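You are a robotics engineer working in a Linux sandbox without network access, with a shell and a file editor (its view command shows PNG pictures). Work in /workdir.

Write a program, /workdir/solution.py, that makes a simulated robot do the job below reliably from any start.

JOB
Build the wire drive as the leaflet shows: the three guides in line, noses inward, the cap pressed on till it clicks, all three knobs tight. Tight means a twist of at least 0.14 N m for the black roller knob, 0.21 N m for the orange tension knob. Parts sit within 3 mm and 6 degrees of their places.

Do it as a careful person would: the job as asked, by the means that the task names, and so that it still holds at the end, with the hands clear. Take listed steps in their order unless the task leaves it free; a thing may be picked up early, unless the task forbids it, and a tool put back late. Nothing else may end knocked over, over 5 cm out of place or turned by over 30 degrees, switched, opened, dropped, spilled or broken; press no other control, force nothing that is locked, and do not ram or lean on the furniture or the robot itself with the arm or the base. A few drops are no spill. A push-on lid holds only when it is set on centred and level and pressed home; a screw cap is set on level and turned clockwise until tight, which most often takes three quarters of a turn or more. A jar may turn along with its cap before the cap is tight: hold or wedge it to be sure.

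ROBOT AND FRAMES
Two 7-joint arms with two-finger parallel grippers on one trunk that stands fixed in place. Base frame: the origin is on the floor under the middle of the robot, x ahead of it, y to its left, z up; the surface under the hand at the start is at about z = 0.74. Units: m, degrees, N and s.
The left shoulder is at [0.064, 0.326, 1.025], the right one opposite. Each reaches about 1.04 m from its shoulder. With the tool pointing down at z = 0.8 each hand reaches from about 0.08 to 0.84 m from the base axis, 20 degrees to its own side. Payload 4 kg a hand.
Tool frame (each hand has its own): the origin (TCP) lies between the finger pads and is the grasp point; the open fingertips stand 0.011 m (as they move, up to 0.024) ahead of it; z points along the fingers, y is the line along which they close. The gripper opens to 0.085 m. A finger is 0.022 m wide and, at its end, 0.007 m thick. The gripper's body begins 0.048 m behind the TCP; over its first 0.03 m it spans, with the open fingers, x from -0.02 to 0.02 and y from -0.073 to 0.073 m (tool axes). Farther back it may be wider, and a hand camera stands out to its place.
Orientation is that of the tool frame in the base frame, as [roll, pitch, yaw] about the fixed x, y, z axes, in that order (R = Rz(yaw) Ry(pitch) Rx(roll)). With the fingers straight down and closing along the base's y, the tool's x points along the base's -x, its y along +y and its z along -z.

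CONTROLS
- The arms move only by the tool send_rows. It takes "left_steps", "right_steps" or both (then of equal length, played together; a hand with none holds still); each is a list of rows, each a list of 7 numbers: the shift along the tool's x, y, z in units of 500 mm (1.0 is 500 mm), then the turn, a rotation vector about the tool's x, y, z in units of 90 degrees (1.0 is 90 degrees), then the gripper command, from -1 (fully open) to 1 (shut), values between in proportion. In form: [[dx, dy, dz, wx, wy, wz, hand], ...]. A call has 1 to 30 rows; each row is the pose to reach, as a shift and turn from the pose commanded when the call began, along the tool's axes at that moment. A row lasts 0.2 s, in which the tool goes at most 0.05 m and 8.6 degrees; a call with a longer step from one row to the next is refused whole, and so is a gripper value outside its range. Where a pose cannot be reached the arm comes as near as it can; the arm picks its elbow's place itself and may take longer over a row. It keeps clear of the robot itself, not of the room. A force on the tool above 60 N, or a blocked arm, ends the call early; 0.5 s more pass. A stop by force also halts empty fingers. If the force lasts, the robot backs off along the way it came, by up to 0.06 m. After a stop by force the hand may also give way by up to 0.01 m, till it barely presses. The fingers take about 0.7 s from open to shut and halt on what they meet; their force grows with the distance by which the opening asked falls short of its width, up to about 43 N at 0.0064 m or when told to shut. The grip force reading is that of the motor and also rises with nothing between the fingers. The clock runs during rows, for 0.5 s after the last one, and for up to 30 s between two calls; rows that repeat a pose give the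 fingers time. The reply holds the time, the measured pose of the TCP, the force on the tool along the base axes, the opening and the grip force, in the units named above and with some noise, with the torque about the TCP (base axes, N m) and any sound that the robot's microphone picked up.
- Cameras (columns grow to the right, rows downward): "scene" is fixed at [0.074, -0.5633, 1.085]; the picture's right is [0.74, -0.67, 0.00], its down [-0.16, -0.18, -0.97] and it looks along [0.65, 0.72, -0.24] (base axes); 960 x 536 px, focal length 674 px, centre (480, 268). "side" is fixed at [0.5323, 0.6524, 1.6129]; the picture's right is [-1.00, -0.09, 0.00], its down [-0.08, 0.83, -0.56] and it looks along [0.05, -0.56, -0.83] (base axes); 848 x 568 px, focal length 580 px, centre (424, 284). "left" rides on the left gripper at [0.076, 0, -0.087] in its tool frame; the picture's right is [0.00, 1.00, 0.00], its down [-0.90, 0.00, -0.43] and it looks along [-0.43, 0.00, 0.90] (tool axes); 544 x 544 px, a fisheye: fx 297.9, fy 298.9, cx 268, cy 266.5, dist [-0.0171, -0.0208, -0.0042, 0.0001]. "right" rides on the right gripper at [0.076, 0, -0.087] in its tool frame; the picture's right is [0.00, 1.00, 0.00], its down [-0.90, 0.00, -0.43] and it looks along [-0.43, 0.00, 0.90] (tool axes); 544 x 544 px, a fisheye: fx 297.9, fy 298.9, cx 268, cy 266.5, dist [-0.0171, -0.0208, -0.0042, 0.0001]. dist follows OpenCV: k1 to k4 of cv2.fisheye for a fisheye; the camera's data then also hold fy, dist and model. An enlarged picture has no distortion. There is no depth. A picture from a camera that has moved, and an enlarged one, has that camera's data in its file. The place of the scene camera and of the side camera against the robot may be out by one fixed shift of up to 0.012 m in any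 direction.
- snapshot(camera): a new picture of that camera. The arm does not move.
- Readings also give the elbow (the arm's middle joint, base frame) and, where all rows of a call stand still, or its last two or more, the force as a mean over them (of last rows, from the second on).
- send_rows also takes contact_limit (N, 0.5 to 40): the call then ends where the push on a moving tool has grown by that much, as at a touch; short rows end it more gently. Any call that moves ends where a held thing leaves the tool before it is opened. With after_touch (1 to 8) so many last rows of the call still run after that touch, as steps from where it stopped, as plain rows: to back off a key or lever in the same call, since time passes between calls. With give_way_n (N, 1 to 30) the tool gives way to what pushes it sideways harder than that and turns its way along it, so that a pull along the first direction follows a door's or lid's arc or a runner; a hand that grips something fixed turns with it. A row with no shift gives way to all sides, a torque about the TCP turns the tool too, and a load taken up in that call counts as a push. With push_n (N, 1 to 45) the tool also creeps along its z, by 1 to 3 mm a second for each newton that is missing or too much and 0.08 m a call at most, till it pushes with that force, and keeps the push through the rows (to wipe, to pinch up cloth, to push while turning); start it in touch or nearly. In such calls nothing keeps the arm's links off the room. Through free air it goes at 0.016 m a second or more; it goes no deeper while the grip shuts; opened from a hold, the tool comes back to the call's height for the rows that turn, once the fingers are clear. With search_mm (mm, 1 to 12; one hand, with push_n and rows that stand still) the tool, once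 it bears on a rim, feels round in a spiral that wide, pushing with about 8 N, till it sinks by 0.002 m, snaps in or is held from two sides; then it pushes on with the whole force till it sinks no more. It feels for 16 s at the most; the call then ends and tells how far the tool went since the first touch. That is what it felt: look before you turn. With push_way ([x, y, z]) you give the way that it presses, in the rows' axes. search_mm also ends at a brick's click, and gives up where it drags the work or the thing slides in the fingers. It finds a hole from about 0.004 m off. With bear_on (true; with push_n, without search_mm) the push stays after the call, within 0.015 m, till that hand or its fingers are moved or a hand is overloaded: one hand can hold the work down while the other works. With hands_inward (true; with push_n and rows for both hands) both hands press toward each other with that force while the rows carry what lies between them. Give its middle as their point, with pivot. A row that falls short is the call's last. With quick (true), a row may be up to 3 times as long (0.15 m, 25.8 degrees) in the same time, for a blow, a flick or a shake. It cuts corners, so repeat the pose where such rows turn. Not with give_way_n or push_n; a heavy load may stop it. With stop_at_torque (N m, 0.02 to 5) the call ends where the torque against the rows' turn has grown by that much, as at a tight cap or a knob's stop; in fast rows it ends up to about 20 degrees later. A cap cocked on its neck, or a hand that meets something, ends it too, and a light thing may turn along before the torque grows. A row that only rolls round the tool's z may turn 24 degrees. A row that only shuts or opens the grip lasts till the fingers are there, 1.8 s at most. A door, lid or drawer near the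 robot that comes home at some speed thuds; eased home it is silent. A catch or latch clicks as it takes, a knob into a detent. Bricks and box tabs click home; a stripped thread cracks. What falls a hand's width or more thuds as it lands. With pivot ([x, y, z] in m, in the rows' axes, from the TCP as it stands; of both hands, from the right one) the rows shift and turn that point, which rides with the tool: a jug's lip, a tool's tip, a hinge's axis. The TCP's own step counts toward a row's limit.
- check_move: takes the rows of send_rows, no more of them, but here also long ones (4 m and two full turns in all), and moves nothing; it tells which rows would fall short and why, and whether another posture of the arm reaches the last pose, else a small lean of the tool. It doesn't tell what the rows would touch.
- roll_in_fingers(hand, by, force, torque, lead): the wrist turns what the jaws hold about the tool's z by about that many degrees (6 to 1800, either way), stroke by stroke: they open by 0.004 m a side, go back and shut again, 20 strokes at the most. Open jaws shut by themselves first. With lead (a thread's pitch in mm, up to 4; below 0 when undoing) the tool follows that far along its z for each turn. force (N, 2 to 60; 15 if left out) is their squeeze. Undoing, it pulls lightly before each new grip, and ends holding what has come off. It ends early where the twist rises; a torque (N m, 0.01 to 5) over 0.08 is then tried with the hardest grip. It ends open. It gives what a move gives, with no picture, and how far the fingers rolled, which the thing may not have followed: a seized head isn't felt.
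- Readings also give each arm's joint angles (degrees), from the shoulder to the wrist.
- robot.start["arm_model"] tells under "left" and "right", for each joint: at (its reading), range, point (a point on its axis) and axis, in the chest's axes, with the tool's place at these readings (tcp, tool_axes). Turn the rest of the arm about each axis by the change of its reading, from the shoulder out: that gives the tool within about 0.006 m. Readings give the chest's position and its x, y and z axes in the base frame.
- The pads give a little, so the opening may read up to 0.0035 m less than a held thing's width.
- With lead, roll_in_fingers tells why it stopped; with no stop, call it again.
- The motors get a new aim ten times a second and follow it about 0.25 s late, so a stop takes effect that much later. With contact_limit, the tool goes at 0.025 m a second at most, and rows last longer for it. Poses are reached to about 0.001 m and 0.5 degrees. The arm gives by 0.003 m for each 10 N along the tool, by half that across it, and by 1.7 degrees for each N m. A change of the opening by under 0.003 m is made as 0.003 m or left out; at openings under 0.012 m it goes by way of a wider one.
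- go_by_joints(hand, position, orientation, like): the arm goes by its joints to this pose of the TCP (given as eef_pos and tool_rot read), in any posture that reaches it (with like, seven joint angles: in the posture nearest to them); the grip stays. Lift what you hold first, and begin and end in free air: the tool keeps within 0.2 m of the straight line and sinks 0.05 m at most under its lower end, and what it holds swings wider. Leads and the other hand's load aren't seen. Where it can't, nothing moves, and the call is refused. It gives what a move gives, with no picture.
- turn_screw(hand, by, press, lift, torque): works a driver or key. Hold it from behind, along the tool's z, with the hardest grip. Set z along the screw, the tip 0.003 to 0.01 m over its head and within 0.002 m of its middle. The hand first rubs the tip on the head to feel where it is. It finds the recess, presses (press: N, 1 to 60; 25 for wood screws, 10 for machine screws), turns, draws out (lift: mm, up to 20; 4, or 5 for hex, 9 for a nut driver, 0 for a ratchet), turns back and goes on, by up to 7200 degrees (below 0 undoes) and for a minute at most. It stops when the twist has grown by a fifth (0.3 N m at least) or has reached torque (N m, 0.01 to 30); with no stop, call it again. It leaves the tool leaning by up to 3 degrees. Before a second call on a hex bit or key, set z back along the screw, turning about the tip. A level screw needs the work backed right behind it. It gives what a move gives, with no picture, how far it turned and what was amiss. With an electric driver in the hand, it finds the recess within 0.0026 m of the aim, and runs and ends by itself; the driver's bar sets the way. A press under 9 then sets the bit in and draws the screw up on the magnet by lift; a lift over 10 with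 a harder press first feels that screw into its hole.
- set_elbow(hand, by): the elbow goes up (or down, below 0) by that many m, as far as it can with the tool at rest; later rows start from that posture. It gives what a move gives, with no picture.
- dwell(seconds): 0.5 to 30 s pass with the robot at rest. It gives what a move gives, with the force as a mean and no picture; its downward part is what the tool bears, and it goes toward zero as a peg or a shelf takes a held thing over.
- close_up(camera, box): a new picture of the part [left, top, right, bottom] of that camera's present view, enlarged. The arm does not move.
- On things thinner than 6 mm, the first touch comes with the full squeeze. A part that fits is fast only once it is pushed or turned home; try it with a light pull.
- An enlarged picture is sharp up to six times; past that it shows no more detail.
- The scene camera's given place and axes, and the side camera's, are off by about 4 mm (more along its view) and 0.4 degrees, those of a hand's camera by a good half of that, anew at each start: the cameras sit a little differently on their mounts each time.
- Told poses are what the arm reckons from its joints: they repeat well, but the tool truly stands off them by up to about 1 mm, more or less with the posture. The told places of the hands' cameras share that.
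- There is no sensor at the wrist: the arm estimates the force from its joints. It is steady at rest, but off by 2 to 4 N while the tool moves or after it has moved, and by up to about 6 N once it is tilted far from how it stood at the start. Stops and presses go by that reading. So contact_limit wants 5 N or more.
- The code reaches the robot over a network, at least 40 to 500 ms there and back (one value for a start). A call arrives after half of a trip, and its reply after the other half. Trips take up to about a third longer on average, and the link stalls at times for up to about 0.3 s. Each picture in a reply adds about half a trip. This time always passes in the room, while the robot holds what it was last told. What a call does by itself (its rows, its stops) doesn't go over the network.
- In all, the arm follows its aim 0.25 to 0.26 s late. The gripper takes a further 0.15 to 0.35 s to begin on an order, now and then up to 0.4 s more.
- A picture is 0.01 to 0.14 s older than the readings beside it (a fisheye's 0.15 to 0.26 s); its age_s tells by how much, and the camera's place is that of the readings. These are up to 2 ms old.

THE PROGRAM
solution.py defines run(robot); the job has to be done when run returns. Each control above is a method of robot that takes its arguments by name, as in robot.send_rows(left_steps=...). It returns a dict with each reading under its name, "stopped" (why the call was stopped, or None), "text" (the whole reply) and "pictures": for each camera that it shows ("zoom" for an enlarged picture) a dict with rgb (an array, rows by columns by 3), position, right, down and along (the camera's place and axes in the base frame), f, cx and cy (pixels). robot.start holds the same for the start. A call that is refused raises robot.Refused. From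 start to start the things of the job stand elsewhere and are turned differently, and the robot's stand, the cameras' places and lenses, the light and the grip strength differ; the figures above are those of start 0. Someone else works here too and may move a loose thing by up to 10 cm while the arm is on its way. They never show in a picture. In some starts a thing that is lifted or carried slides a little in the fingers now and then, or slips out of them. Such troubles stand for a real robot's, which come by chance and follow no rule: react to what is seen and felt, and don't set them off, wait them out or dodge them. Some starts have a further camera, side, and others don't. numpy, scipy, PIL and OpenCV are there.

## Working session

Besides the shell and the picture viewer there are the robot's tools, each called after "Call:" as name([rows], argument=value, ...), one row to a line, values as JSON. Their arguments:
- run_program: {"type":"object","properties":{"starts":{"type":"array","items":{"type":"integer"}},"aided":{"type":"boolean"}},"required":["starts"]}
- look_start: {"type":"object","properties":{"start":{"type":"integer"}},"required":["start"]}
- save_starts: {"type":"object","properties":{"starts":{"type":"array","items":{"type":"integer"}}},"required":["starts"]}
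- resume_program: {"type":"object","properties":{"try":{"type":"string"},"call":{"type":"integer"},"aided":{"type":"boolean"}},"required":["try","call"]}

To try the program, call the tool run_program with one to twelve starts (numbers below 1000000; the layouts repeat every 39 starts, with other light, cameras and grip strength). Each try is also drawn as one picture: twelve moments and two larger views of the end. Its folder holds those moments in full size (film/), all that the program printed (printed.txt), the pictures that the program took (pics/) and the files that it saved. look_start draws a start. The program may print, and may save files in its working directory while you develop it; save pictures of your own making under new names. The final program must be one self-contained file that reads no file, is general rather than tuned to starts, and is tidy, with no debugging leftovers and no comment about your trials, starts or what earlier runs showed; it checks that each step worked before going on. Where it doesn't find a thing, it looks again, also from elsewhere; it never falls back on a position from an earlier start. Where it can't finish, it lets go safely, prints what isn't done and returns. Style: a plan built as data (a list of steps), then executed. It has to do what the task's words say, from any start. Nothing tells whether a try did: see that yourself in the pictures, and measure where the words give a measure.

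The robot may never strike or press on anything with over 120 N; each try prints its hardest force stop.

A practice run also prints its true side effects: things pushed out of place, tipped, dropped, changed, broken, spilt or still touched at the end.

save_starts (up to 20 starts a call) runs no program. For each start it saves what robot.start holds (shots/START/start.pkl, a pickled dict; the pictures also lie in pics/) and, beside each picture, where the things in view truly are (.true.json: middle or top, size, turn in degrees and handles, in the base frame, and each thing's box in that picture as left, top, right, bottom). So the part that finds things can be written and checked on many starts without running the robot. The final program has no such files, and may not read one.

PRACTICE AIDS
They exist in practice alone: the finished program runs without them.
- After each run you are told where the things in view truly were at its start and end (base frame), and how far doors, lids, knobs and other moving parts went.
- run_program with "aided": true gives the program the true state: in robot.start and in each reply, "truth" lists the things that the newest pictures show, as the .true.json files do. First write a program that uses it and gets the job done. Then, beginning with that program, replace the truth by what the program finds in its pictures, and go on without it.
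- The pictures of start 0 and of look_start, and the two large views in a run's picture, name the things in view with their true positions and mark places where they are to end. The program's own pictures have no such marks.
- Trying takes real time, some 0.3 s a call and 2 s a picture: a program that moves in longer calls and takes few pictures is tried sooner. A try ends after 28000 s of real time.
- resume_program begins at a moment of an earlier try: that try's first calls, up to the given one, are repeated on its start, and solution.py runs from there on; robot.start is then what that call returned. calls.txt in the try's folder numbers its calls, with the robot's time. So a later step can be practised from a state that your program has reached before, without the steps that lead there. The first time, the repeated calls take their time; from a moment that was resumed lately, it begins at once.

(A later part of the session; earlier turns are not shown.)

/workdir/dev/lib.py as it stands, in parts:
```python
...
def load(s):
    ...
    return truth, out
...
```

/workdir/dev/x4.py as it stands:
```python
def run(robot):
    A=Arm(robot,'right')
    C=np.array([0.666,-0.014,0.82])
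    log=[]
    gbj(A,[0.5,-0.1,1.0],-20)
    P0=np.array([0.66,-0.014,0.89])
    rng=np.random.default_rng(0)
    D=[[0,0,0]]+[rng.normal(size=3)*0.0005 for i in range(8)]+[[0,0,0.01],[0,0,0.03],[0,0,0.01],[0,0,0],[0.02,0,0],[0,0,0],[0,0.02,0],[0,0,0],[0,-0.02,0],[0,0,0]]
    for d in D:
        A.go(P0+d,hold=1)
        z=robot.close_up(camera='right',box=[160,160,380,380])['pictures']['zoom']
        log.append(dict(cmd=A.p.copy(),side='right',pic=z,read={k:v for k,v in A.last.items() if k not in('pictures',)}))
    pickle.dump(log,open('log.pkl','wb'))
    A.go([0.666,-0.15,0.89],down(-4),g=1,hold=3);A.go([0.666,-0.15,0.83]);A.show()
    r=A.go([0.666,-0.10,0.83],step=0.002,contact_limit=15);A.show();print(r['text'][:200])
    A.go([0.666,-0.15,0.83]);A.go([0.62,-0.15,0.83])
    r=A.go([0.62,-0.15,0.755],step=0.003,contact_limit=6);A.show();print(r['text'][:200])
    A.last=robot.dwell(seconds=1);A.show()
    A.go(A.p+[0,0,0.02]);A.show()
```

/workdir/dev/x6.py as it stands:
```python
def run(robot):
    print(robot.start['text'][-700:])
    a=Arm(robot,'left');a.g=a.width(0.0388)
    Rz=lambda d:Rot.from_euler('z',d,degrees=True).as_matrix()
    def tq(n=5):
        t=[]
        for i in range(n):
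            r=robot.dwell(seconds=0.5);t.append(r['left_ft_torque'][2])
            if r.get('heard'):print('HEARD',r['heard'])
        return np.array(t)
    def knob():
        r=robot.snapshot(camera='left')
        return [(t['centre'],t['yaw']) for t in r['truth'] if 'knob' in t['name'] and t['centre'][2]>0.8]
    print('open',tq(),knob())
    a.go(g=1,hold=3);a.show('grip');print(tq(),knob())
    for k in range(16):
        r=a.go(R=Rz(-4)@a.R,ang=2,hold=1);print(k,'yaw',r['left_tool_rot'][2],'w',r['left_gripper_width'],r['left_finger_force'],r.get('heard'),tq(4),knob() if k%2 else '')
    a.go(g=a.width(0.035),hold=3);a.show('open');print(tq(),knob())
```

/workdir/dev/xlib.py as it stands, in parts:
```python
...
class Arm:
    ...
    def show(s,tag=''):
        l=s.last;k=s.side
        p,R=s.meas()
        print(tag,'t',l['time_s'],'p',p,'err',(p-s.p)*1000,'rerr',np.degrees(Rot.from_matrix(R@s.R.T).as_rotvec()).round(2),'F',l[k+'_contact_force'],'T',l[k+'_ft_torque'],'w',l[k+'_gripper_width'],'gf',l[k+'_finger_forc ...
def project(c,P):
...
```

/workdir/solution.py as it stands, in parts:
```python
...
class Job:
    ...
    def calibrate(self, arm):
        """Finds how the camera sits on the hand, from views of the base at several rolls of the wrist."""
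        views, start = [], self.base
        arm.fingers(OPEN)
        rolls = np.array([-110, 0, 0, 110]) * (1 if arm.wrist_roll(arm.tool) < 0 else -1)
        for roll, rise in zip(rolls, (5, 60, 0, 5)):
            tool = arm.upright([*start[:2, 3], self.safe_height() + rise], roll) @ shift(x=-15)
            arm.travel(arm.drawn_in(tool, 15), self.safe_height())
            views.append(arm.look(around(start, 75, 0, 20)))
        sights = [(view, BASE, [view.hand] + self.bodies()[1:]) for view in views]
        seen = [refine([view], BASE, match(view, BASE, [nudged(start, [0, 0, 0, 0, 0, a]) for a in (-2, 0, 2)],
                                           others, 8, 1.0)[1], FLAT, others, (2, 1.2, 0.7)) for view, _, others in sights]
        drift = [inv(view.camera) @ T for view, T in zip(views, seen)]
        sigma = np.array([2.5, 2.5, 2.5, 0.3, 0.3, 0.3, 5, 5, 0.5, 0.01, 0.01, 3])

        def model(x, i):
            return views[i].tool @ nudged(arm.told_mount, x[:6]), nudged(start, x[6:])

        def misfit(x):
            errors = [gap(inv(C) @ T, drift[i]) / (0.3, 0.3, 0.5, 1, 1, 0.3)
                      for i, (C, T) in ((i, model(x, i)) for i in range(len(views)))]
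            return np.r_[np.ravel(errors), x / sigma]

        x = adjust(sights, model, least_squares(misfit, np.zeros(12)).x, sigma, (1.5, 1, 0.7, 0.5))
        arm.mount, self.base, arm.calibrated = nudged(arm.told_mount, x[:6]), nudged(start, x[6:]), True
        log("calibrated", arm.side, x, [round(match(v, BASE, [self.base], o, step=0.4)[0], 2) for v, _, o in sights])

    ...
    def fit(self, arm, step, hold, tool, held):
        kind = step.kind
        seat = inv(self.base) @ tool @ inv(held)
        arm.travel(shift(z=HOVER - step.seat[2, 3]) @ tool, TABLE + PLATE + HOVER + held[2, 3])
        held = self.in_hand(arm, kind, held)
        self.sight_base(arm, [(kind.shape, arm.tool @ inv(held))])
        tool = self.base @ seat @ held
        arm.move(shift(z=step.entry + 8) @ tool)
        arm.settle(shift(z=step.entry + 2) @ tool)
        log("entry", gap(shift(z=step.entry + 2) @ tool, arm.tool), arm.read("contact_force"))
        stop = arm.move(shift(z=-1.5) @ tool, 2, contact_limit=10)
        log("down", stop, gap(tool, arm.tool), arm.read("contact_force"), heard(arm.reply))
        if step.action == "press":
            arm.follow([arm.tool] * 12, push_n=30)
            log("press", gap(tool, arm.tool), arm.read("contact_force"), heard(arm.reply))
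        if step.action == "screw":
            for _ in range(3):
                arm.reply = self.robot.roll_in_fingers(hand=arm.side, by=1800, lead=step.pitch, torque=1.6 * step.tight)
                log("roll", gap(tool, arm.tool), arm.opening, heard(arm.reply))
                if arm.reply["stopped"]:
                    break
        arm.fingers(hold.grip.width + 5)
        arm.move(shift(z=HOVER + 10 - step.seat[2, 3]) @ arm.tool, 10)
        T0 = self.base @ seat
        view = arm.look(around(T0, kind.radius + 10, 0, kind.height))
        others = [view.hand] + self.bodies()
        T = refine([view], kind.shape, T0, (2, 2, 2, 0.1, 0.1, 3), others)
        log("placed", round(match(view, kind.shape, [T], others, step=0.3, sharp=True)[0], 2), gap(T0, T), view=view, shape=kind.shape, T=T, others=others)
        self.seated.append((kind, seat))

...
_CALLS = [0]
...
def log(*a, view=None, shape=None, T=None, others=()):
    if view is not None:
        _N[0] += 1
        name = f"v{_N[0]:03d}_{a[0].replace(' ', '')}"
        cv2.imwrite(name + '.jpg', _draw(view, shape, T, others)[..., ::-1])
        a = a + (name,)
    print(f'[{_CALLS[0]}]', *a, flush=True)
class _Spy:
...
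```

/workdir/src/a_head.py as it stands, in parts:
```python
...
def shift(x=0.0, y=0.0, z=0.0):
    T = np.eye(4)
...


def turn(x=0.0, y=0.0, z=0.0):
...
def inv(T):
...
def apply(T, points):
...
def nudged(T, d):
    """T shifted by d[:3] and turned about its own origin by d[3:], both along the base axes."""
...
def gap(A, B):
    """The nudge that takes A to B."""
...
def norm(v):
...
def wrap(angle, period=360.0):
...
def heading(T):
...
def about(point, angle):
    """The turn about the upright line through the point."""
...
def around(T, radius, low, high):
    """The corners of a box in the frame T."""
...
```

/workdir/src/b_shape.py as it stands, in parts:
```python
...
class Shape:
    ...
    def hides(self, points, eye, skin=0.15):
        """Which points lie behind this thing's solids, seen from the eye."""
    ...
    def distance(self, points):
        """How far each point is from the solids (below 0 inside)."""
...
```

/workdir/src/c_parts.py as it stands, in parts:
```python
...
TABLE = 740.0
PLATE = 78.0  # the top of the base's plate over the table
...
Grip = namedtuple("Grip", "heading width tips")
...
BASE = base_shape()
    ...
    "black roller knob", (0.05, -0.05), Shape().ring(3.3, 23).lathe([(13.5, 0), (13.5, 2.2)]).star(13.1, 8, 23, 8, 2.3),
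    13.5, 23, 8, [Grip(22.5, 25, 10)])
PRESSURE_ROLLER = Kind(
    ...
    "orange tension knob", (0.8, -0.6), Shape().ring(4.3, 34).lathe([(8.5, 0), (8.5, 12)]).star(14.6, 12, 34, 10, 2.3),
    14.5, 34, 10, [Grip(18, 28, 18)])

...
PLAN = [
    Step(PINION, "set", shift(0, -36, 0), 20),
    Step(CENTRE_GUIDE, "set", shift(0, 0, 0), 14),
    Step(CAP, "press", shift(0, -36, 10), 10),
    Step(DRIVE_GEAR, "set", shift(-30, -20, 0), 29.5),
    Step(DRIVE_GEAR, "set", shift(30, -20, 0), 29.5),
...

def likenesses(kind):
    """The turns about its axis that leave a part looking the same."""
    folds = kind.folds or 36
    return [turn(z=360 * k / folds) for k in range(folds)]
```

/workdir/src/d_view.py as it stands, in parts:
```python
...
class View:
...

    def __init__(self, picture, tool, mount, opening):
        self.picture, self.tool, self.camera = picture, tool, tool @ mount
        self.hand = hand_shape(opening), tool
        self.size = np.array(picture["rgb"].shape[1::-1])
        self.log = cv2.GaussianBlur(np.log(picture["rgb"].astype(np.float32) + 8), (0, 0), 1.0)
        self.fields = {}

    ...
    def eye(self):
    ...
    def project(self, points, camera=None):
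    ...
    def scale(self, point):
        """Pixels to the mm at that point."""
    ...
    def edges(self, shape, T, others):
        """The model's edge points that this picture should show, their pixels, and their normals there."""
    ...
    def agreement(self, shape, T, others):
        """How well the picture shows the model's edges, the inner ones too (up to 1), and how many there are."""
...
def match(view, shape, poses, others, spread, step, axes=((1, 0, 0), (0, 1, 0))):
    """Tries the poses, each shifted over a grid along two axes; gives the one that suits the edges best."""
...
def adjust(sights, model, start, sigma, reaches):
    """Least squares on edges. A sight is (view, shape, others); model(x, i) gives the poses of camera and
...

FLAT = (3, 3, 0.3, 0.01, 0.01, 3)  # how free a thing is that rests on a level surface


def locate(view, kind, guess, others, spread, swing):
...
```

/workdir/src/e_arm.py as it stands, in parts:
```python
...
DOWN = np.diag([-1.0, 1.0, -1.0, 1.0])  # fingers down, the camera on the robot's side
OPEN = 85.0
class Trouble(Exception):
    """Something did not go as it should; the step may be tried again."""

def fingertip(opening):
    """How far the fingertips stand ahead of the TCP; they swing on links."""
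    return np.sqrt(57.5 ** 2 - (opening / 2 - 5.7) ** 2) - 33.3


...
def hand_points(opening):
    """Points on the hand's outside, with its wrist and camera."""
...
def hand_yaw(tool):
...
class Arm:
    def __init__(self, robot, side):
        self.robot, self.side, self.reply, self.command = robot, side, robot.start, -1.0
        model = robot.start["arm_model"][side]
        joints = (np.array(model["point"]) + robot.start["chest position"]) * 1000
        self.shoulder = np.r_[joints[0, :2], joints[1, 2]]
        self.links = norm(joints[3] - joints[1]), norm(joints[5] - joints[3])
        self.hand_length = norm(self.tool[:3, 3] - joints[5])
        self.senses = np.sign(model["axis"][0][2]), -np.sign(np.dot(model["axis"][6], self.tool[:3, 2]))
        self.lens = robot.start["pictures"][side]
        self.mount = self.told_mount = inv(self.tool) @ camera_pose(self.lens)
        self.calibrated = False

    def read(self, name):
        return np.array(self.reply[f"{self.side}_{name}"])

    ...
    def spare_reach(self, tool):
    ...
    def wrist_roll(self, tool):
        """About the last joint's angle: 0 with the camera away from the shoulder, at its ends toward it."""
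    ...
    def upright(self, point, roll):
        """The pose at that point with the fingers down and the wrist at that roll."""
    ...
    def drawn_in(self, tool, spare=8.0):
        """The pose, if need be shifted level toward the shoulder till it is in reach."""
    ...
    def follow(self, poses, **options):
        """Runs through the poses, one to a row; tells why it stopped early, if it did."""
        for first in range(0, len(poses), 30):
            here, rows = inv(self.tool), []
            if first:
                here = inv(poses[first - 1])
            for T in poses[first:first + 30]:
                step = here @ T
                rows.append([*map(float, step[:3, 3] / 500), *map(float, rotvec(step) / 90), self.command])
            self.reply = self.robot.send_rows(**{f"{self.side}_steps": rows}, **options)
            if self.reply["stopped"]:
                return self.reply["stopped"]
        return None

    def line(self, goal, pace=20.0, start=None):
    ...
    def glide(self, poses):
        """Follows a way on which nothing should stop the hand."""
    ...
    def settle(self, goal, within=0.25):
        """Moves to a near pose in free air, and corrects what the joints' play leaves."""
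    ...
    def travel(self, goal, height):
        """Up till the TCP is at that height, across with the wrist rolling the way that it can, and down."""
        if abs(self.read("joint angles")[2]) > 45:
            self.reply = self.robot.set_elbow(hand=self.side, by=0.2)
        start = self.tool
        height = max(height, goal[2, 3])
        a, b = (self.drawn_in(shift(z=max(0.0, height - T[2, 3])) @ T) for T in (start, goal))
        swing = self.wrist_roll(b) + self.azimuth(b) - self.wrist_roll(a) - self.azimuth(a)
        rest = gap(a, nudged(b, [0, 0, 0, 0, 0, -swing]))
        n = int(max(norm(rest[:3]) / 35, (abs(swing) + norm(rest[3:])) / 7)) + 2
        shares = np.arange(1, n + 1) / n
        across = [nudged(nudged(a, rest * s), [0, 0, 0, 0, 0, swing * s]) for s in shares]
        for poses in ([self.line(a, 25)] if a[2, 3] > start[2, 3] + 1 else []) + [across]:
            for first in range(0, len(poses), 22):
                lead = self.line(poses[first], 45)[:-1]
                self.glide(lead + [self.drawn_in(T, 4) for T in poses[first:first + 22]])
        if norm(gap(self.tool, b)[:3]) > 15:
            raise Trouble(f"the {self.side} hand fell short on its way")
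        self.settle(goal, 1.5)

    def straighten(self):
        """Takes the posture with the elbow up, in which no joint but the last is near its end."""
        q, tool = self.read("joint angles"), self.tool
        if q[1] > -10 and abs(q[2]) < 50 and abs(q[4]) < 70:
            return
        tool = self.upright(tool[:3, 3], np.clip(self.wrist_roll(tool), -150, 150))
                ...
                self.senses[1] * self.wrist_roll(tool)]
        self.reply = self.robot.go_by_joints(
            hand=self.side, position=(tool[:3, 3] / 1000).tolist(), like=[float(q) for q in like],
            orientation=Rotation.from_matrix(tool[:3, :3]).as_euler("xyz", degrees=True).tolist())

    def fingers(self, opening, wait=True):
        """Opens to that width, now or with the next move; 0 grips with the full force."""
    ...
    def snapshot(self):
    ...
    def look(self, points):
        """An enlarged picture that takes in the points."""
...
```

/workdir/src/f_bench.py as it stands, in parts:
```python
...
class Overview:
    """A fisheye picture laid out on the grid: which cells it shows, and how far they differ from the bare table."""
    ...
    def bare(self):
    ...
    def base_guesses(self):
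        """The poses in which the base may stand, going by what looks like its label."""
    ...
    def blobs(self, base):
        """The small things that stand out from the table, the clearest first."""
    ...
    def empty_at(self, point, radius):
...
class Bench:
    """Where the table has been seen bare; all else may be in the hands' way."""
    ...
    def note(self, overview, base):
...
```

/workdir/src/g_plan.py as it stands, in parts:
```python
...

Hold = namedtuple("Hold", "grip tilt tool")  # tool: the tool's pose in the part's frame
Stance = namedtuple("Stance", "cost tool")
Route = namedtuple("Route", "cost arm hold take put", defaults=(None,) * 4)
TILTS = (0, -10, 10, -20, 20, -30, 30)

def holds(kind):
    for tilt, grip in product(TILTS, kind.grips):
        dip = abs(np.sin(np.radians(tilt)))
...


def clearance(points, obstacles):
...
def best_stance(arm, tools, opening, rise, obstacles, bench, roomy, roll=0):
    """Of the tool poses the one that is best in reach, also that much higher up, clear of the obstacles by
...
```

```bash
cd /workdir && sed -i 's/\[Grip(22.5, 25, 10)\]/[Grip(22.5, 25.5, 12)]/; s/\[Grip(18, 28, 18)\]/[Grip(18, 28.5, 18)]/' src/c_parts.py && python3 - <<'EOF'
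p='/workdir/src/c_parts.py';s=open(p).read()
s=s.replace('''

def likenesses''','''KINDS = list({step.kind.name: step.kind for step in PLAN}.values())


def likenesses''')
open(p,'w').write(s)
p='/workdir/src/e_arm.py';s=open(p).read()
s=s.replace("        self.calibrated = False\n","        self.sounds = []\n")
s=s.replace('''    def read(self, name):''','''    def call(self, control, **arguments):
        """Runs one of the robot's controls; tells why it stopped early, if it did."""
        try:
            self.reply = getattr(self.robot, control)(**arguments)
        except self.robot.Refused as refusal:
            raise Trouble(f"{control} was refused: {refusal}") from refusal
        self.sounds.append(str(self.reply.get("heard", "")))
        return self.reply["stopped"]

    def read(self, name):''')
s=s.replace('''            self.reply = self.robot.send_rows(**{f"{self.side}_steps": rows}, **options)
            if self.reply["stopped"]:
''','''            if self.call("send_rows", **{f"{self.side}_steps": rows}, **options):
''')
s=s.replace('self.reply = self.robot.set_elbow(hand=self.side, by=0.2)','self.call("set_elbow", hand=self.side, by=0.2)')
s=s.replace('''        self.reply = self.robot.go_by_joints(
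            hand=self.side, position=(tool[:3, 3] / 1000).tolist(), like=[float(q) for q in like],
            orientation=''','''        self.call("go_by_joints", hand=self.side, position=(tool[:3, 3] / 1000).tolist(), like=[*map(float, like)],
                  orientation=''')
open(p,'w').write(s)
p='/workdir/src/g_plan.py';s=open(p).read()
s=s.replace('''def holds(kind):
    for tilt, grip in product(TILTS, kind.grips):''','''def holds(kind):
    for tilt, grip in product(TILTS, kind.grips):''')
open(p,'w').write(s)
EOF
cat > src/h_job.py <<'EOF'
# ---------------------------------------------------------------- the job

HOVER = 60.0  # a carried part's foot over the plate
HIGH = 1000.0  # the TCP while the table is looked over
DETOUR = 6.0  # what it costs to put a part down and take it anew
ATTEMPTS = 8
SURVEY = [(570, 190), (800, 200), (800, 470), (550, 470), (570, -50), (760, -50), (790, -320), (550, -320)]


class Part:
    """A loose part."""

    def __init__(self, kind, pose):
        self.kind, self.pose = kind, pose


# What a hand holds: held is the tool's pose in the part's frame, first the part's pose in the tool's frame
# as the picture taken at the grip shows it.
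Load = namedtuple("Load", "arm kind hold held first")


class Job:
    def __init__(self, robot):
        self.arms = [Arm(robot, side) for side in ("left", "right")]
        self.active, self.load = self.arms[0], None
        self.base, self.bench, self.parts, self.seated, self.doubts = None, Bench(), [], [], []

    # ---- what is known

    def bodies(self, but=None):
        built = [] if self.base is None else [(BASE, self.base)] + [
            (step.kind.shape, self.base @ step.seat) for step in self.seated if step is not but]
        return built + [(part.kind.shape, part.pose) for part in self.parts if part is not but]

    def loose(self, kind):
        return [part for part in self.parts if part.kind is kind]

    def complete(self):
        return self.base is not None and all(
            len(self.loose(kind)) >= sum(step.kind is kind for step in PLAN[len(self.seated):]) for kind in KINDS)

    def clear_height(self):
        """The height of the TCP at which an empty hand passes over all."""
        return TABLE + PLATE + 40 + max([38.5] + [step.seat[2, 3] + step.kind.height for step in self.seated])

    def park(self, arm):
        roll = np.clip(arm.wrist_roll(arm.tool), -90, 90)
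        arm.travel(arm.upright([330, 1.45 * arm.shoulder[1], HIGH], roll), HIGH)

    def use(self, arm):
        if arm is not self.active:
            self.park(self.active)
        self.active = arm

    # ---- finding things

    def scan(self, spot, roll=0):
        """Looks down on the table from over the spot and takes note of what has come or gone."""
        arm = min(self.arms, key=lambda arm: norm(arm.shoulder[:2] - spot) - 60 * (arm is self.active))
        self.use(arm)
        if self.load is None:
            arm.fingers(OPEN, wait=False)
        tool = arm.upright([*spot, HIGH], roll) @ shift(x=-arm.mount[0, 3])
        arm.travel(arm.drawn_in(tool, 15), self.clear_height())
        overview = Overview(arm.snapshot())
        if self.base is None:
            found = [locate_base(overview.view, guess, [], 8, 6) for guess in overview.base_guesses()]
            self.base = max(found + [(None, 0.4)], key=lambda f: f[1])[0]
        if self.load is not None:
            return
        self.bench.note(overview, self.base)
        self.parts = [part for part in self.parts if not overview.empty_at(part.pose[:3, 3], part.kind.radius + 4)]
        tried = []
        for blob in overview.blobs(self.base):
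            known = [(shape, T) for shape, T in self.bodies() if shape is not BASE]
            if clearance(blob.point[None], known) > 12 and all(norm(blob.point - p) > 12 for p in tried):
                tried.append(blob.point)
                self.identify(arm, blob)

    def identify(self, arm, blob):
        """Takes an enlarged picture of a blob and notes the part that explains it best, if any does."""
        view = arm.look(around(shift(*blob.point), 45 if blob.area > 1500 else 30, -10, 20))
        found = []
        for kind in KINDS:
            mismatch = norm(blob.colour - kind.colour)
            if mismatch < 1.0 and blob.area > 0.6 * kind.radius ** 2:
                rise = (view.eye[2] - TABLE - 0.55 * kind.height) / (view.eye[2] - blob.point[2])
                x, y, _ = view.eye + rise * (blob.point - view.eye) - kind.shape.middle
                pose, score, count = locate(view, kind, shift(x, y, TABLE), self.bodies(), 10, 180)
                score -= 0.25 * max(0, mismatch - 0.25)
                if score > 0.42 and count * (score - 0.3) > 20:
                    found.append((count * (score - 0.3), Part(kind, pose)))
        if found:
            part = max(found, key=lambda f: f[0])[1]
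            if all(norm(part.pose[:2, 3] - other.pose[:2, 3]) > 14 for other in self.parts):
                self.parts.append(part)

    def lookouts(self, near):
        """Spots to look from, with the wrist's roll: all over the table, round the base, and all over again."""
        def nearest(spots):
            return spots if near is None else sorted(spots, key=lambda spot: norm(near[:2] - spot))

        yield from ((spot, 0) for spot in nearest(SURVEY))
        if self.base is not None:
            ring = apply(self.base, [(150, 0, 0), (0, 130, 0), (-150, 0, 0), (0, -130, 0)])[:, :2]
            yield from ((spot, roll) for roll in (0, 110) for spot in nearest(list(ring)))
        for roll in (100, -100):
            yield from ((spot, roll) for spot in nearest(list(product((420, 680), (560, 300, 40, -220, -440)))))

    def search(self, found, near=None):
        for spot, roll in self.lookouts(near):
            if found():
                break
            self.scan(spot, roll)
        return found()

    def calibrate(self, arm):
        """Finds how the camera sits on the hand, from views of the base at several rolls of the wrist."""
        self.use(arm)
        arm.fingers(OPEN, wait=False)
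        sights, start = [], self.base
        rolls = np.array([-110, 0, 0, 110]) * (1 if arm.wrist_roll(arm.tool) < 0 else -1)
        for roll, rise in zip(rolls, (5, 60, 0, 5)):
            tool = arm.upright([*start[:2, 3], self.clear_height() + rise], roll) @ shift(x=-15)
            arm.travel(arm.drawn_in(tool, 15), self.clear_height())
            view = arm.look(around(start, 75, 0, 20))
            pose, score = locate_base(view, start, [], 12, 3)
            if score < 0.4:
                self.base = None
                raise Trouble("the base is not where it was")
            sights.append((view, inv(view.camera) @ pose))
        sigma = np.array([2.5, 2.5, 2.5, 0.3, 0.3, 0.3, 5, 5, 0.5, 0.01, 0.01, 3])

        def model(x, i):
            return sights[i][0].tool @ nudged(arm.told_mount, x[:6]), nudged(start, x[6:])

        def misfit(x):
            poses = [model(x, i) for i in range(len(sights))]
            errors = [gap(inv(camera) @ base, seen) for (camera, base), (_, seen) in zip(poses, sights)]
            return np.r_[np.ravel(np.array(errors) / (0.3, 0.3, 0.5, 1, 1, 0.3)), x / sigma]

        x = least_squares(misfit, np.zeros(12)).x
        x = adjust([(view, BASE, []) for view, _ in sights], model, x, sigma, (1.5, 1, 0.7, 0.5))
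        arm.mount, self.base = nudged(arm.told_mount, x[:6]), nudged(start, x[6:])

    def survey(self, _):
        """Finds the base and the parts, and calibrates the hand cameras."""
        for arm in self.arms:
            arm.straighten()
        self.park(self.arms[1])
        self.active = self.arms[0]
        for spot in SURVEY:
            self.scan(spot)
        self.search(self.complete)
        if self.base is None:
            raise Trouble("the base is not to be seen")
        for arm in sorted(self.arms, key=lambda arm: arm is not self.active):
            self.calibrate(arm)

    def sight_base(self, arm):
        """Takes the base's pose anew from where the hand is, which cancels the arm's own errors there."""
        others = self.bodies()[1:]
        if self.load is not None:
            others.append((self.load.kind.shape, arm.tool @ inv(self.load.held)))
        pose, score = locate_base(arm.look(around(self.base, 80, 0, 20)), self.base, others, 3, 0)
        if score < 0.35:
            self.doubts.append(self.base[:3, 3])
            self.base = None
            raise Trouble("the base is not where it was")
        self.base = pose

    # ---- choosing arms and holds

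    def route(self, kind, part, targets, screw=False):
        """The best arm and hold to take the part, if one is given, and to put it in one of the target poses."""
        best, obstacles = Route(np.inf), self.bodies(but=part)
        for hold, arm in product(holds(kind), self.arms):
            cost = (abs(hold.tilt) / 4 + 2 * DETOUR * (screw and hold.tilt != 0)
                    + 0.7 * kind.grips.index(hold.grip) + 0.5 * (arm is not self.active))
            take = Stance(0, None)
            if cost < best.cost and isinstance(part, Part):
                take = best_stance(arm, [part.pose @ S @ hold.tool for S in likenesses(kind)],
                                   hold.grip.width + 14, 45, obstacles, self.bench, 12, arm.wrist_roll(arm.tool))
            if cost + take.cost < best.cost:
                put = best_stance(arm, [T @ hold.tool for T in targets], hold.grip.width + 4,
                                  min(60, TABLE + PLATE + HOVER - targets[0][2, 3]), obstacles, self.bench, 4,
                                  90 if screw else arm.wrist_roll(take.tool if cost_of(take) else arm.tool))
                if cost + take.cost + put.cost < best.cost:
                    best = Route(cost + take.cost + put.cost, arm, hold, take.tool, put.tool)
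        return best

    def seats(self, step):
        return [self.base @ step.seat @ S for S in likenesses(step.kind)]

    def free_spot(self, kind):
        """A bare place on the table with room around it, in reach of both arms if there is one."""
        cells = GRID[::5, ::5][self.bench.bare[::5, ::5]]
        points = np.c_[cells, np.full(len(cells), TABLE + 5)]
        room = np.min([shape.distance(apply(inv(T), points)) - 25 * (shape is BASE) for shape, T in self.bodies()]
                      + [self.bench.distance(points) + 10], axis=0) - kind.radius
        reach = np.max([norm(cells - arm.shoulder[:2]) for arm in self.arms], axis=0)
        merit = np.minimum(room, 20) * 4 + np.minimum(room, 50) - np.maximum(reach - 660, 0) / 2 - reach / 50
        return shift(*cells[merit.argmax()], TABLE)

    # ---- handling

    def take(self, part, route):
        """Takes a close look at the part, grips it and checks the grip."""
        arm, kind, width = route.arm, part.kind, route.hold.grip.width
        self.use(arm)
        arm.fingers(width + 14, wait=False)
        arm.travel(shift(z=42) @ route.take, self.clear_height())
        self.parts.remove(part)
        self.doubts.append(part.pose[:3, 3])
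        view = arm.look(around(part.pose, kind.radius + 10, 0, kind.height))
        pose, score, _ = locate(view, kind, part.pose, self.bodies(), 8, 9)
        if score < 0.4:
            raise Trouble("it is not where it was")
        tool = pose @ inv(part.pose) @ route.take
        tool[2, 3] = route.take[2, 3]
        arm.glide(arm.line(shift(z=42) @ tool))
        if arm.move(shift(z=1) @ tool, 5, contact_limit=8):
            raise Trouble("the hand met something on its way down")
        arm.settle(tool)
        arm.fingers(0)
        view = arm.look(around(pose, kind.radius + 5, 0, kind.height))
        guess = view.tool @ inv(route.hold.tool)
        guess = shift(*guess[:2, 3], TABLE) @ turn(z=heading(guess))
        pose, score, _ = locate(view, kind, guess, self.bodies(), 3, 9)
        if abs(arm.opening - width) > 2.5 or score < 0.35 or norm(gap(guess, pose)[:2]) > 3:
            raise Trouble("the fingers did not close on it as they should")
        first = inv(view.tool) @ refine(view, kind.shape, pose, IN_FINGERS, [])
        self.load = Load(arm, kind, route.hold, inv(pose) @ view.tool, first)

    def slid(self):
        """How far the held part has moved in the fingers since it was gripped, as the camera sees it."""
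        arm, kind, hold, _, first = self.load
        if arm.opening < hold.grip.width - 3:
            raise Trouble("it has left the fingers")
        view = arm.look(around(arm.tool @ first, kind.radius + 5, 0, kind.height))
        was = view.tool @ first
        now = match(view, kind.shape, [was], [], 3, 0.5, view.camera[:3, :2].T)
        now = refine(view, kind.shape, now, IN_FINGERS, [])
        if view.agreement(kind.shape, now, [])[0] < 0.33:
            return np.inf
        points = view.edges(kind.shape, was, [])[0]
        return norm(view.project(apply(now, points)) - view.project(apply(was, points))).mean() / view.scale(was[:3, 3])

    def carry(self, tool):
        """Lifts the held part over all, and brings it to that pose of the tool."""
        self.load.arm.travel(tool, TABLE + PLATE + HOVER + self.load.held[2, 3])

    def let_go(self, rise):
        arm, width = self.load.arm, self.load.hold.grip.width
        self.load = None
        arm.fingers(width + 5)
        arm.glide(arm.line(arm.drawn_in(shift(z=rise) @ arm.tool, 3), 10))

    def set_down(self, tool):
        """Stands the held part on the table."""
        arm, kind, _, held, _ = self.load
        self.carry(shift(z=45) @ tool)
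        arm.move(shift(z=-2) @ tool, 4, contact_limit=8)
        if arm.tool[2, 3] > tool[2, 3] + 12:
            self.bench.bare &= norm(GRID - tool[:2, 3]) > 60
            raise Trouble("the free spot is taken")
        pose = arm.tool @ inv(held)
        self.parts.append(Part(kind, shift(*pose[:2, 3], TABLE) @ turn(z=heading(pose))))
        self.let_go(45)
        self.doubts.clear()

    def relay(self, part, step):
        """Moves a part to a free spot, from which it can be taken as its seat needs."""
        spot = self.free_spot(part.kind) @ turn(z=heading(self.base @ step.seat))
        for angles in ([0], range(0, 360, 15)):
            route = self.route(part.kind, part, [spot @ turn(z=a) for a in angles])
            if route.cost < DETOUR or len(angles) > 1 and route.cost < np.inf:
                self.take(part, route)
                self.set_down(route.put)
                return

    def insert(self, step, put):
        """Brings the held part over its seat and lowers it there; a knob is started on its thread."""
        arm, kind, hold, held, _ = self.load
        seat = inv(self.base) @ put @ inv(hold.tool)
        self.carry(shift(z=HOVER - seat[2, 3]) @ put)
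        self.sight_base(arm)
        if self.slid() > 0.5:
            raise Trouble("it has slid in the fingers")
        tool = self.base @ seat @ held
        arm.glide(arm.line(shift(z=step.entry + 8) @ tool))
        arm.settle(shift(z=step.entry + 2) @ tool)
        rest = {"set": 0, "press": 3, "screw": step.entry - 1}[step.action]
        arm.sounds.clear()
        arm.move(shift(z=rest - 2) @ tool, 2, contact_limit=10)
        if arm.tool[2, 3] > tool[2, 3] + rest + 2:
            arm.follow([arm.tool] * 3, push_n=10, search_mm=4, push_way=(-arm.tool[2, :3]).tolist())
            arm.move(shift(z=tool[2, 3] + rest - 2 - arm.tool[2, 3]) @ arm.tool, 2, contact_limit=10)
        if arm.tool[2, 3] > tool[2, 3] + rest + 2 or self.slid() > 2:
            raise Trouble("it does not go on")
        if step.action == "screw":
            self.swing(arm, step, self.leeway(arm, step)[0], True)
        self.let_go(HOVER - seat[2, 3] - rest)

    def check_seat(self, arm, step):
        """Raises unless a picture shows the part in its place."""
        kind, seat = step.kind, self.base @ step.seat @ shift(z=step.entry - 1 if step.action == "screw" else 0)
        view = arm.look(around(seat, kind.radius + 10, 0, kind.height))
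        pose, score, _ = locate(view, kind, seat, self.bodies(), 3, 180 if kind.folds > 2 else 8)
        error = gap(seat, pose)
        if score < 0.35 or norm(error[:2]) > 2.8 or kind.folds in (1, 2) and abs(error[5]) > 5:
            self.doubts.append(seat[:3, 3])
            raise Trouble("it is not on its seat")

    def leeway(self, arm, step):
        """How far the hand can swing about a knob's axis, clockwise (below 0) and the other way."""
        axis, limits = (self.base @ step.seat)[:3, 3], []
        points, obstacles = hand_points(step.kind.grips[0].width + 8), self.bodies(but=step)
        for way in (-1, 1):
            angle = 0
            while abs(angle) < 170:
                tool = about(axis, angle + 5 * way) @ arm.tool
                if (arm.spare_reach(tool) < 5 or way * arm.wrist_roll(tool) > 155
                        or clearance(apply(tool, points), obstacles) < 0.5):
                    break
                angle += 5 * way
            limits.append(angle)
        return limits

    def swing(self, arm, step, angle, gripping):
        """Turns the hand about a knob's axis, following the thread while it grips."""
        axis, start = (self.base @ step.seat)[:3, 3], arm.tool
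        angles = np.linspace(0, angle, 2 + abs(int(angle)) // 7)[1:]
        arm.glide([shift(z=gripping * step.pitch * a / 360) @ about(axis, a) @ start for a in angles])

    # ---- the stages of a step

    def seat(self, step):
        """Brings a part to its seat, by way of a free spot where one hold will not do well for both ends."""
        kind, screw = step.kind, step.action == "screw"

        def choose():
            routes = [(part, self.route(kind, part, self.seats(step), screw)) for part in self.loose(kind)]
            return min(routes, key=lambda r: r[1].cost)

        if not self.search(lambda: self.loose(kind), self.active.tool[:3, 3]):
            raise Hopeless("it is not to be seen")
        part, route = choose()
        if route.cost > DETOUR and route.cost > DETOUR + self.route(kind, None, self.seats(step), screw).cost:
            self.relay(part, step)
            part, route = choose()
        if route.cost == np.inf:
            raise Trouble("no hand can bring it to its seat")
        self.take(part, route)
        self.insert(step, route.put)
        self.check_seat(route.arm, step)
        self.seated.append(step)
        self.doubts.clear()

    def reach_for(self, step, kind, opening, rise):
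        """Brings a hand over a seated part; gives the route and the tool's pose at the part."""
        route = self.route(kind, step, self.seats(step), step.action == "screw")
        if route.cost == np.inf:
            raise Hopeless("no hand can get at it")
        arm, in_base = route.arm, inv(self.base) @ route.put
        self.use(arm)
        arm.fingers(opening, wait=False)
        arm.travel(shift(z=rise) @ route.put, self.clear_height())
        self.sight_base(arm)
        return route, self.base @ in_base

    def press(self, step):
        """Pushes the cap home with the shut fingers."""
        if any("snap" in sound or "click" in sound for sound in self.active.sounds):
            return
        route, tool = self.reach_for(step, step.kind._replace(grips=[Grip(0, 0, step.kind.height)]), 0, 35)
        arm = route.arm
        arm.settle(shift(z=6) @ tool)
        arm.sounds.clear()
        pushed = arm.move(shift(z=-14) @ tool, 1, contact_limit=34)
        home = pushed and arm.tool[2, 3] < tool[2, 3]
        arm.glide(arm.line(shift(z=35) @ tool, 10))
        if not (home or any("snap" in sound or "click" in sound for sound in arm.sounds)):
            raise Trouble("it has not clicked")

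    def screw(self, step):
        """Turns a knob down till it is tight."""
        width = step.kind.grips[0].width
        route, tool = self.reach_for(step, step.kind, width + 10, 28)
        arm = route.arm
        arm.settle(shift(z=28) @ tool)
        if arm.move(shift(z=step.entry / 2) @ tool, 4, contact_limit=8):
            raise Trouble("the hand met something on its way down")
        turns = 0
        while turns < 3 * step.entry / step.pitch:
            if route.hold.tilt:
                turns += self.stroke(arm, step, 170)[0] / 360
                stiff = turns > step.entry / step.pitch - 1
            else:
                stiff = arm.call("roll_in_fingers", hand=arm.side, by=1800, lead=step.pitch, torque=step.tight + 0.08)
                turns += max(arm.reply.get("fingers rolled", 0), 180) / 360
                arm.settle(shift(z=max(0, arm.tool[2, 3] - tool[2, 3])) @ shift(*tool[:3, 3])
                           @ turn(z=hand_yaw(arm.tool)) @ DOWN, 0.5)
            if stiff and self.holds_fast(arm, step):
                arm.glide(arm.line(arm.drawn_in(shift(z=25) @ arm.tool, 3), 10))
                return
        raise Trouble("it does not get tight")

    def stroke(self, arm, step, angle, parts=1):
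        """Swings the open hand back, grips the knob and turns it; gives the angle and the highest twist read."""
        ahead, back = self.leeway(arm, step)
        angle = min(angle, back - ahead)
        if angle > -ahead:
            self.swing(arm, step, angle + ahead, False)
        arm.fingers(0)
        twists = []
        for _ in range(parts):
            self.swing(arm, step, -angle / parts, True)
            twists.append(arm.read("ft_torque")[2])
        arm.fingers(step.kind.grips[0].width + 8)
        return angle, max(twists)

    def holds_fast(self, arm, step):
        """Whether the knob is down and stays as it is while the hardest grip turns on it."""
        kind, seat = step.kind, self.base @ step.seat

        def sight():
            view = arm.look(around(seat, kind.radius + 6, 0, kind.height))
            return locate(view, kind, seat, self.bodies(but=step), 6, 180)[0]

        before = sight()
        _, twist = self.stroke(arm, step, 540 / kind.folds, 6)
        after = sight()
        followed = abs(wrap(heading(after) - heading(before), 360 / kind.folds)) > 6
        if not followed:
            print(f"{kind.name}: held a twist of {twist:.2f} N m")
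        return not followed and norm(gap(seat, after)[:2]) < 3

    # ---- running the plan

    def recover(self):
        """Frees the hand, and looks where something may have moved or fallen."""
        arm = self.active
        if self.load is not None and self.load.arm.opening < self.load.hold.grip.width - 3:
            self.doubts.insert(0, self.load.arm.tool[:3, 3])
            self.load = None
        if self.load is None:
            arm.fingers(min(OPEN, max(arm.opening + 6, OPEN * (1 - arm.command) / 2)))
        arm.move(arm.drawn_in(shift(z=max(0, self.clear_height() - arm.tool[2, 3])) @ arm.tool, 3), 10)
        if self.base is None and not self.search(lambda: self.base is not None, arm.tool[:3, 3]):
            raise Hopeless("the base is not to be seen")
        if self.load is not None:
            arm, kind, _, held, _ = self.load
            self.use(arm)
            spot = self.free_spot(kind)
            stance = best_stance(arm, [spot @ turn(z=a) @ held for a in range(0, 360, 15)], self.load.hold.grip.width + 5,
                                 45, self.bodies(), self.bench, 10, arm.wrist_roll(arm.tool))
            if stance.tool is None:
                self.bench.bare &= norm(GRID - spot[:2, 3]) > 60
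                raise Trouble("there is no room to put it down")
            self.set_down(stance.tool)
        while self.doubts and not self.complete():
            self.scan(self.doubts.pop(0)[:2])
        self.doubts.clear()

    def persist(self, stage, step):
        """Tries a stage till it has worked."""
        for attempt in range(ATTEMPTS):
            try:
                if attempt:
                    self.recover()
                return stage(step)
            except Trouble as trouble:
                print(f"{step.kind.name if step else 'survey'}: {trouble}")
        raise Hopeless("it has failed too often")

    def withdraw(self):
        """Puts down what is held and takes the hands out of the way."""
        for move in (self.recover if self.load else lambda: None, lambda: self.park(self.active)):
            try:
                move()
            except (Trouble, Hopeless) as trouble:
                print(f"withdrawing: {trouble}")


def cost_of(stance):
    return stance.tool is not None


def run(robot):
    job, done = Job(robot), 0
    try:
        job.persist(job.survey, None)
        for step in PLAN:
            job.persist(job.seat, step)
            if step.action != "set":
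                job.persist(getattr(job, step.action), step)
            done += 1
    except Hopeless as reason:
        print(f"Stopped: {reason}. Not done: {', '.join(step.kind.name for step in PLAN[done:])}.")
    job.withdraw()
    if done == len(PLAN):
        print("The wire drive is built.")
EOF
python3 - <<'EOF'
p='/workdir/src/e_arm.py';s=open(p).read()
s=s.replace('''def fingertip(''','''class Hopeless(Exception):
    """The job cannot be finished."""


def fingertip(''',1)
open(p,'w').write(s)
p='/workdir/src/d_view.py';s=open(p).read()
s=s.replace('''rests on a level surface
''','''rests on a level surface
IN_FINGERS = (2, 2, 2, 2, 2, 3)
''',1)
open(p,'w').write(s)
EOF
cat > dev/dbg.py <<'EOF'


# ---- development hooks
import pickle, time, json, os, builtins
np.set_printoptions(precision=2, suppress=True, linewidth=200)
_N = [0]; _CALLS = [0]; _T = [0]; _TRUTH = [None]; _LINES = []; _JOB = [None]; _VIEWS = []
def log(*a):
    _LINES.append(f'[{_CALLS[0]} {_T[0]:.0f}s] ' + ' '.join(str(round(x, 2) if isinstance(x, float) else x) for x in a))
def print(*a):
    log('PRINT', *a); builtins.print(f'[{_CALLS[0]}]', *a, flush=True)
def _draw(v, items, tag):
    im = np.ascontiguousarray((255 * (v.picture['rgb'] / 255.) ** 0.7).astype(np.uint8))
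    for shape, T, others in items:
        for u in v.edges(shape, T, others)[1]:
            cv2.circle(im, tuple(np.round(u * 16).astype(int)), 12, (255, 0, 255), -1, cv2.LINE_AA, 4)
    name = f"v{_CALLS[0]:04d}_{tag}"
    cv2.imwrite(name + '.jpg', im[..., ::-1], [cv2.IMWRITE_JPEG_QUALITY, 80])
    return name
import sys
def _who(n=2):
    return sys._getframe(n).f_code.co_name
_locate = locate
_ID = []
def locate(view, kind, guess, others, spread, swing):
    r = _locate(view, kind, guess, others, spread, swing)
    who = _who()
    if who == 'identify':
        _ID.append((view, kind, r, others))
    else:
        log(' ', who, kind.name, float(r[1]), r[2], gap(guess, r[0]), _draw(view, [(kind.shape, r[0], others)], who))
    return r
_locate_base = locate_base
def locate_base(view, guess, others, spread, swing):
    r = _locate_base(view, guess, others, spread, swing)
    log('  base', _who(), float(r[1]), gap(guess, r[0]), _draw(view, [(BASE, r[0], others)], 'base') if r[1] < 0.55 or not swing else '')
    return r
_refine = refine
def refine(view, shape, T, sigma, others, *a):
    r = _refine(view, shape, T, sigma, others, *a)
    if _who() == 'slid':
        job = _JOB[0]; was = view.tool @ job.load.first
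        log('  slid-fit', gap(job.load.first, inv(view.tool) @ r), float(view.agreement(shape, r, [])[0]), job.load.arm.opening, _draw(view, [(shape, r, others)], 'slid'), _true_in_hand(view))
    return r
def _true_in_hand(view):
    job = _JOB[0]
    for t in _TRUTH[0] or []:
        if t['name'] == job.load.kind.name and norm(np.array(t['centre']) * 1000 - view.tool[:3, 3]) < 45:
            return 'true', apply(inv(view.tool), np.array(t['centre']) * 1000), t['tilt']
    return ''
def _wrap(cls, name, after=None, before=None):
    f = getattr(cls, name)
    def g(self, *a, **k):
        if before: before(self, *a, **k)
        r = f(self, *a, **k)
        if after: after(self, r, *a, **k)
        return r
    g.__name__ = name
    setattr(cls, name, g)
def _ident(self, r, arm, blob):
    best = sorted(_ID, key=lambda x: -x[2][2] * (x[2][1] - 0.3))
    new = len(self.parts) > _N[0]
    log('  identify', blob.point[:2], blob.area, blob.colour, 'NEW ' + self.parts[-1].kind.name if new else 'none', [(x[1].name[-12:], round(float(x[2][1]), 2), x[2][2]) for x in best[:2]],
        _draw(best[0][0], [(best[0][1].shape, best[0][2][0], best[0][3])], 'id') if best and not new else '')
    _ID.clear()
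_wrap(Job, 'identify', _ident, lambda self, *a: _N.__setitem__(0, len(self.parts)))
_wrap(Job, 'scan', lambda self, r, *a: log('SCAN', a, len(self.parts), self.complete()))
_wrap(Job, 'calibrate', lambda self, r, arm: log('CAL', arm.side, gap(arm.told_mount, arm.mount)))
_wrap(Job, 'take', lambda self, r, p, rt: log('  gripped', rt.arm.opening, rt.arm.read('finger_force'), gap(rt.hold.tool, self.load.held), _true_in_hand(rt.arm)) if False else log('  gripped', rt.arm.opening, rt.arm.read('finger_force'), gap(rt.hold.tool, self.load.held), _true_in_hand(type('V', (), dict(tool=rt.arm.tool)))),
      lambda self, p, rt: log('TAKE', p.kind.name, p.pose[:2, 3], float(rt.cost), rt.arm.side, rt.hold.tilt, rt.hold.grip, 'rolls', float(rt.arm.wrist_roll(rt.take)), float(rt.arm.wrist_roll(rt.put))))
_wrap(Job, 'slid', lambda self, r: log('  slid', float(r)))
_wrap(Job, 'set_down', before=lambda self, t: log('SET DOWN', t[:3, 3]))
_wrap(Job, 'reach_for', lambda self, r, *a: log('REACH', a[0].action, r[0].arm.side, r[0].hold.tilt, float(r[0].cost)))
_wrap(Job, 'stroke', lambda self, r, *a: log('  stroke', r))
_wrap(Job, 'leeway', lambda self, r, *a: log('  leeway', r))
_wrap(Job, 'recover', before=lambda self: log('RECOVER', self.active.tool[:3, 3], self.active.opening))
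def _moved(self, r, goal, pace=20.0, **k):
    if k: log('  move', k, gap(goal, self.tool), self.read('contact_force'), (r or '')[:60])
_wrap(Arm, 'move', _moved)
def _called(self, r, control, **k):
    h = self.reply.get('heard')
    if h or control != 'send_rows' or 'search_mm' in k or (r and 'contact_limit' not in k):
        log('  call', control, 'heard', h, r, {a: b for a, b in self.reply.items() if a in ('fingers rolled', 'strokes')}, self.tool[:3, 3], self.read('joint angles'), self.reply['text'][-200:] if 'search_mm' in k else '')
_wrap(Arm, 'call', _called)
_wrap(Job, '__init__', lambda self, *a: _JOB.__setitem__(0, self))
class _Spy:
    def __init__(s, r): s.r = r; s.start = r.start; s.Refused = r.Refused
    def __getattr__(s, n):
        f = getattr(s.r, n)
        def g(**k):
            out = f(**k); _CALLS[0] += 1; _T[0] = out.get('time_s', _T[0])
            if 'truth' in out: _TRUTH[0] = out.pop('truth')
            return out
        return g
_run = run
def run(robot):
    t = time.time()
    try:
        _run(_Spy(robot))
    finally:
        builtins.print('real', round(time.time() - t), 'cpu', round(time.process_time()))
        open('log.txt', 'w').write('\n'.join(_LINES) + '\n')
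EOF
./build.sh dev/dbg.py && cat > dev/t4.py <<'EOF'
exec(open('/workdir/dev/lib.py').read())
truth=pickle.load(open('/workdir/truth0.pkl','rb'))
ims=[];tot=miss=fp=0;nb=0
class R: pass
for s in range(20):
    r=R();r.start=pickle.load(open(f'/workdir/shots/{s}/start.pkl','rb'))
    b=[t for t in truth[s] if 'base' in t['name']][0]
    B=shift(b['centre'][0]*1000,b['centre'][1]*1000,TABLE)@turn(z=b['yaw'])@shift(0,-2.4,PLATE)
    for side in ('left','right'):
        arm=Arm(r,side);v=arm.view(r.start['pictures'][side])
        t0=time.time();o=Overview(v);out=list(o.blobs(B));dt=time.time()-t0
        found=[locate_base(v,g,[],8,6) for g in o.base_guesses()]
        if found: print(s,side,[(round(float(f[1]),2),gap(B,f[0])[[0,1,5]]) for f in found if f[1]>0.15],len(found),round(time.time()-t0,1))
        m=0
        for t in truth[s]:
            if 'base' in t['name']:continue
            P=np.array(t['centre'])*1000
            if o.seen[norm(GRID-P[:2])<28].all() and not BASE.hides(apply(inv(B),P[None]),apply(inv(B),v.eye),-5)[0]:
                tot+=1
                e,bb=min([(norm((v.eye+(c.point-v.eye)*(v.eye[2]-P[2]-1)/(v.eye[2]-750)-P)[:2]),c) for c in out]+[(99,None)],key=lambda x:x[0])
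                k=[k for k in KINDS if k.name==t['name']][0]
                if e>11 or norm(bb.colour-k.colour)>0.45: miss+=1;print('   ',s,side,t['name'],round(e),bb and bb.colour)
        fp+=len(out)
print(tot,miss,fp,dt)
EOF
python3 dev/t4.py
```

```text
    0 left blue inlet guide 12 [-0.2   0.22]
    0 left yellow shaft cap 6 [ 0.15 -0.74]
1 right [(0.15, array([-117.7 ,  -93.8 ,  176.58])), (0.51, array([-7.93, -1.92, -0.48]))] 2 1.1
    2 left brass pinion 5 [ 0.08 -0.38]
    2 left yellow shaft cap 6 [ 0.17 -0.69]
2 right [(0.52, array([-0.6 ,  0.34,  0.17]))] 2 1.3
3 left [(0.59, array([ 0.07, -0.94,  0.18]))] 2 1.2
3 right [(0.52, array([-3.7 ,  0.51, -0.36]))] 2 1.2
    3 right brass outlet guide 2 [ 0.04 -0.36]
4 right [] 2 1.1
5 right [(0.49, array([ 3.36, -1.13, -0.07]))] 2 1.3
    6 left yellow shaft cap 4 [ 0.16 -0.68]
7 left [(0.62, array([-3.95, -2.73,  0.41]))] 2 1.2
7 right [(0.49, array([1.21, 3.54, 0.28]))] 2 1.2
8 left [(0.59, array([-2.02, -2.61, -0.46]))] 2 1.2
    9 left yellow shaft cap 1 [ 0.18 -0.72]
9 right [(0.52, array([1.77, 0.6 , 0.02]))] 2 1.2
    9 right red pressure bridge 12 [ 0.9  -0.22]
    9 right orange tension knob 8 [ 0.49 -0.19]
    11 left yellow shaft cap 3 [ 0.11 -0.73]
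11 right [(0.55, array([-2.85,  2.48, -0.03]))] 2 1.4
    11 right red pressure bridge 12 [ 0.54 -0.06]
    11 right orange tension knob 4 [ 0.48 -0.22]
12 left [(0.63, array([ 0.35, -0.53,  0.03]))] 2 1.1
12 right [(0.6, array([-0.19, -4.51, -0.21]))] 2 1.0
    12 right orange tension knob 6 [ 0.48 -0.21]
14 left [(0.68, array([-0.18, -1.26,  0.42]))] 2 1.1
14 right [(0.47, array([-4.24, -6.12,  0.04]))] 2 1.4
    14 right red pressure bridge 15 [ 0.65 -0.19]
    14 right orange tension knob 9 [ 0.42 -0.24]
15 left [(0.62, array([1.64, 1.18, 0.32]))] 2 1.4
15 right [(0.46, array([-0.28, -0.85,  0.04]))] 2 1.4
    16 left yellow shaft cap 4 [ 0.15 -0.62]
18 left [(0.57, array([-3.57,  2.35,  0.53]))] 2 1.2
    18 left yellow shaft cap 5 [ 0.2  -0.72]
19 left [(0.59, array([-2.72,  0.44, -0.44]))] 2 1.0
19 right [(0.44, array([-4.67, -6.25, -0.89]))] 2 1.4
296 17 752 0.6859405040740967
```

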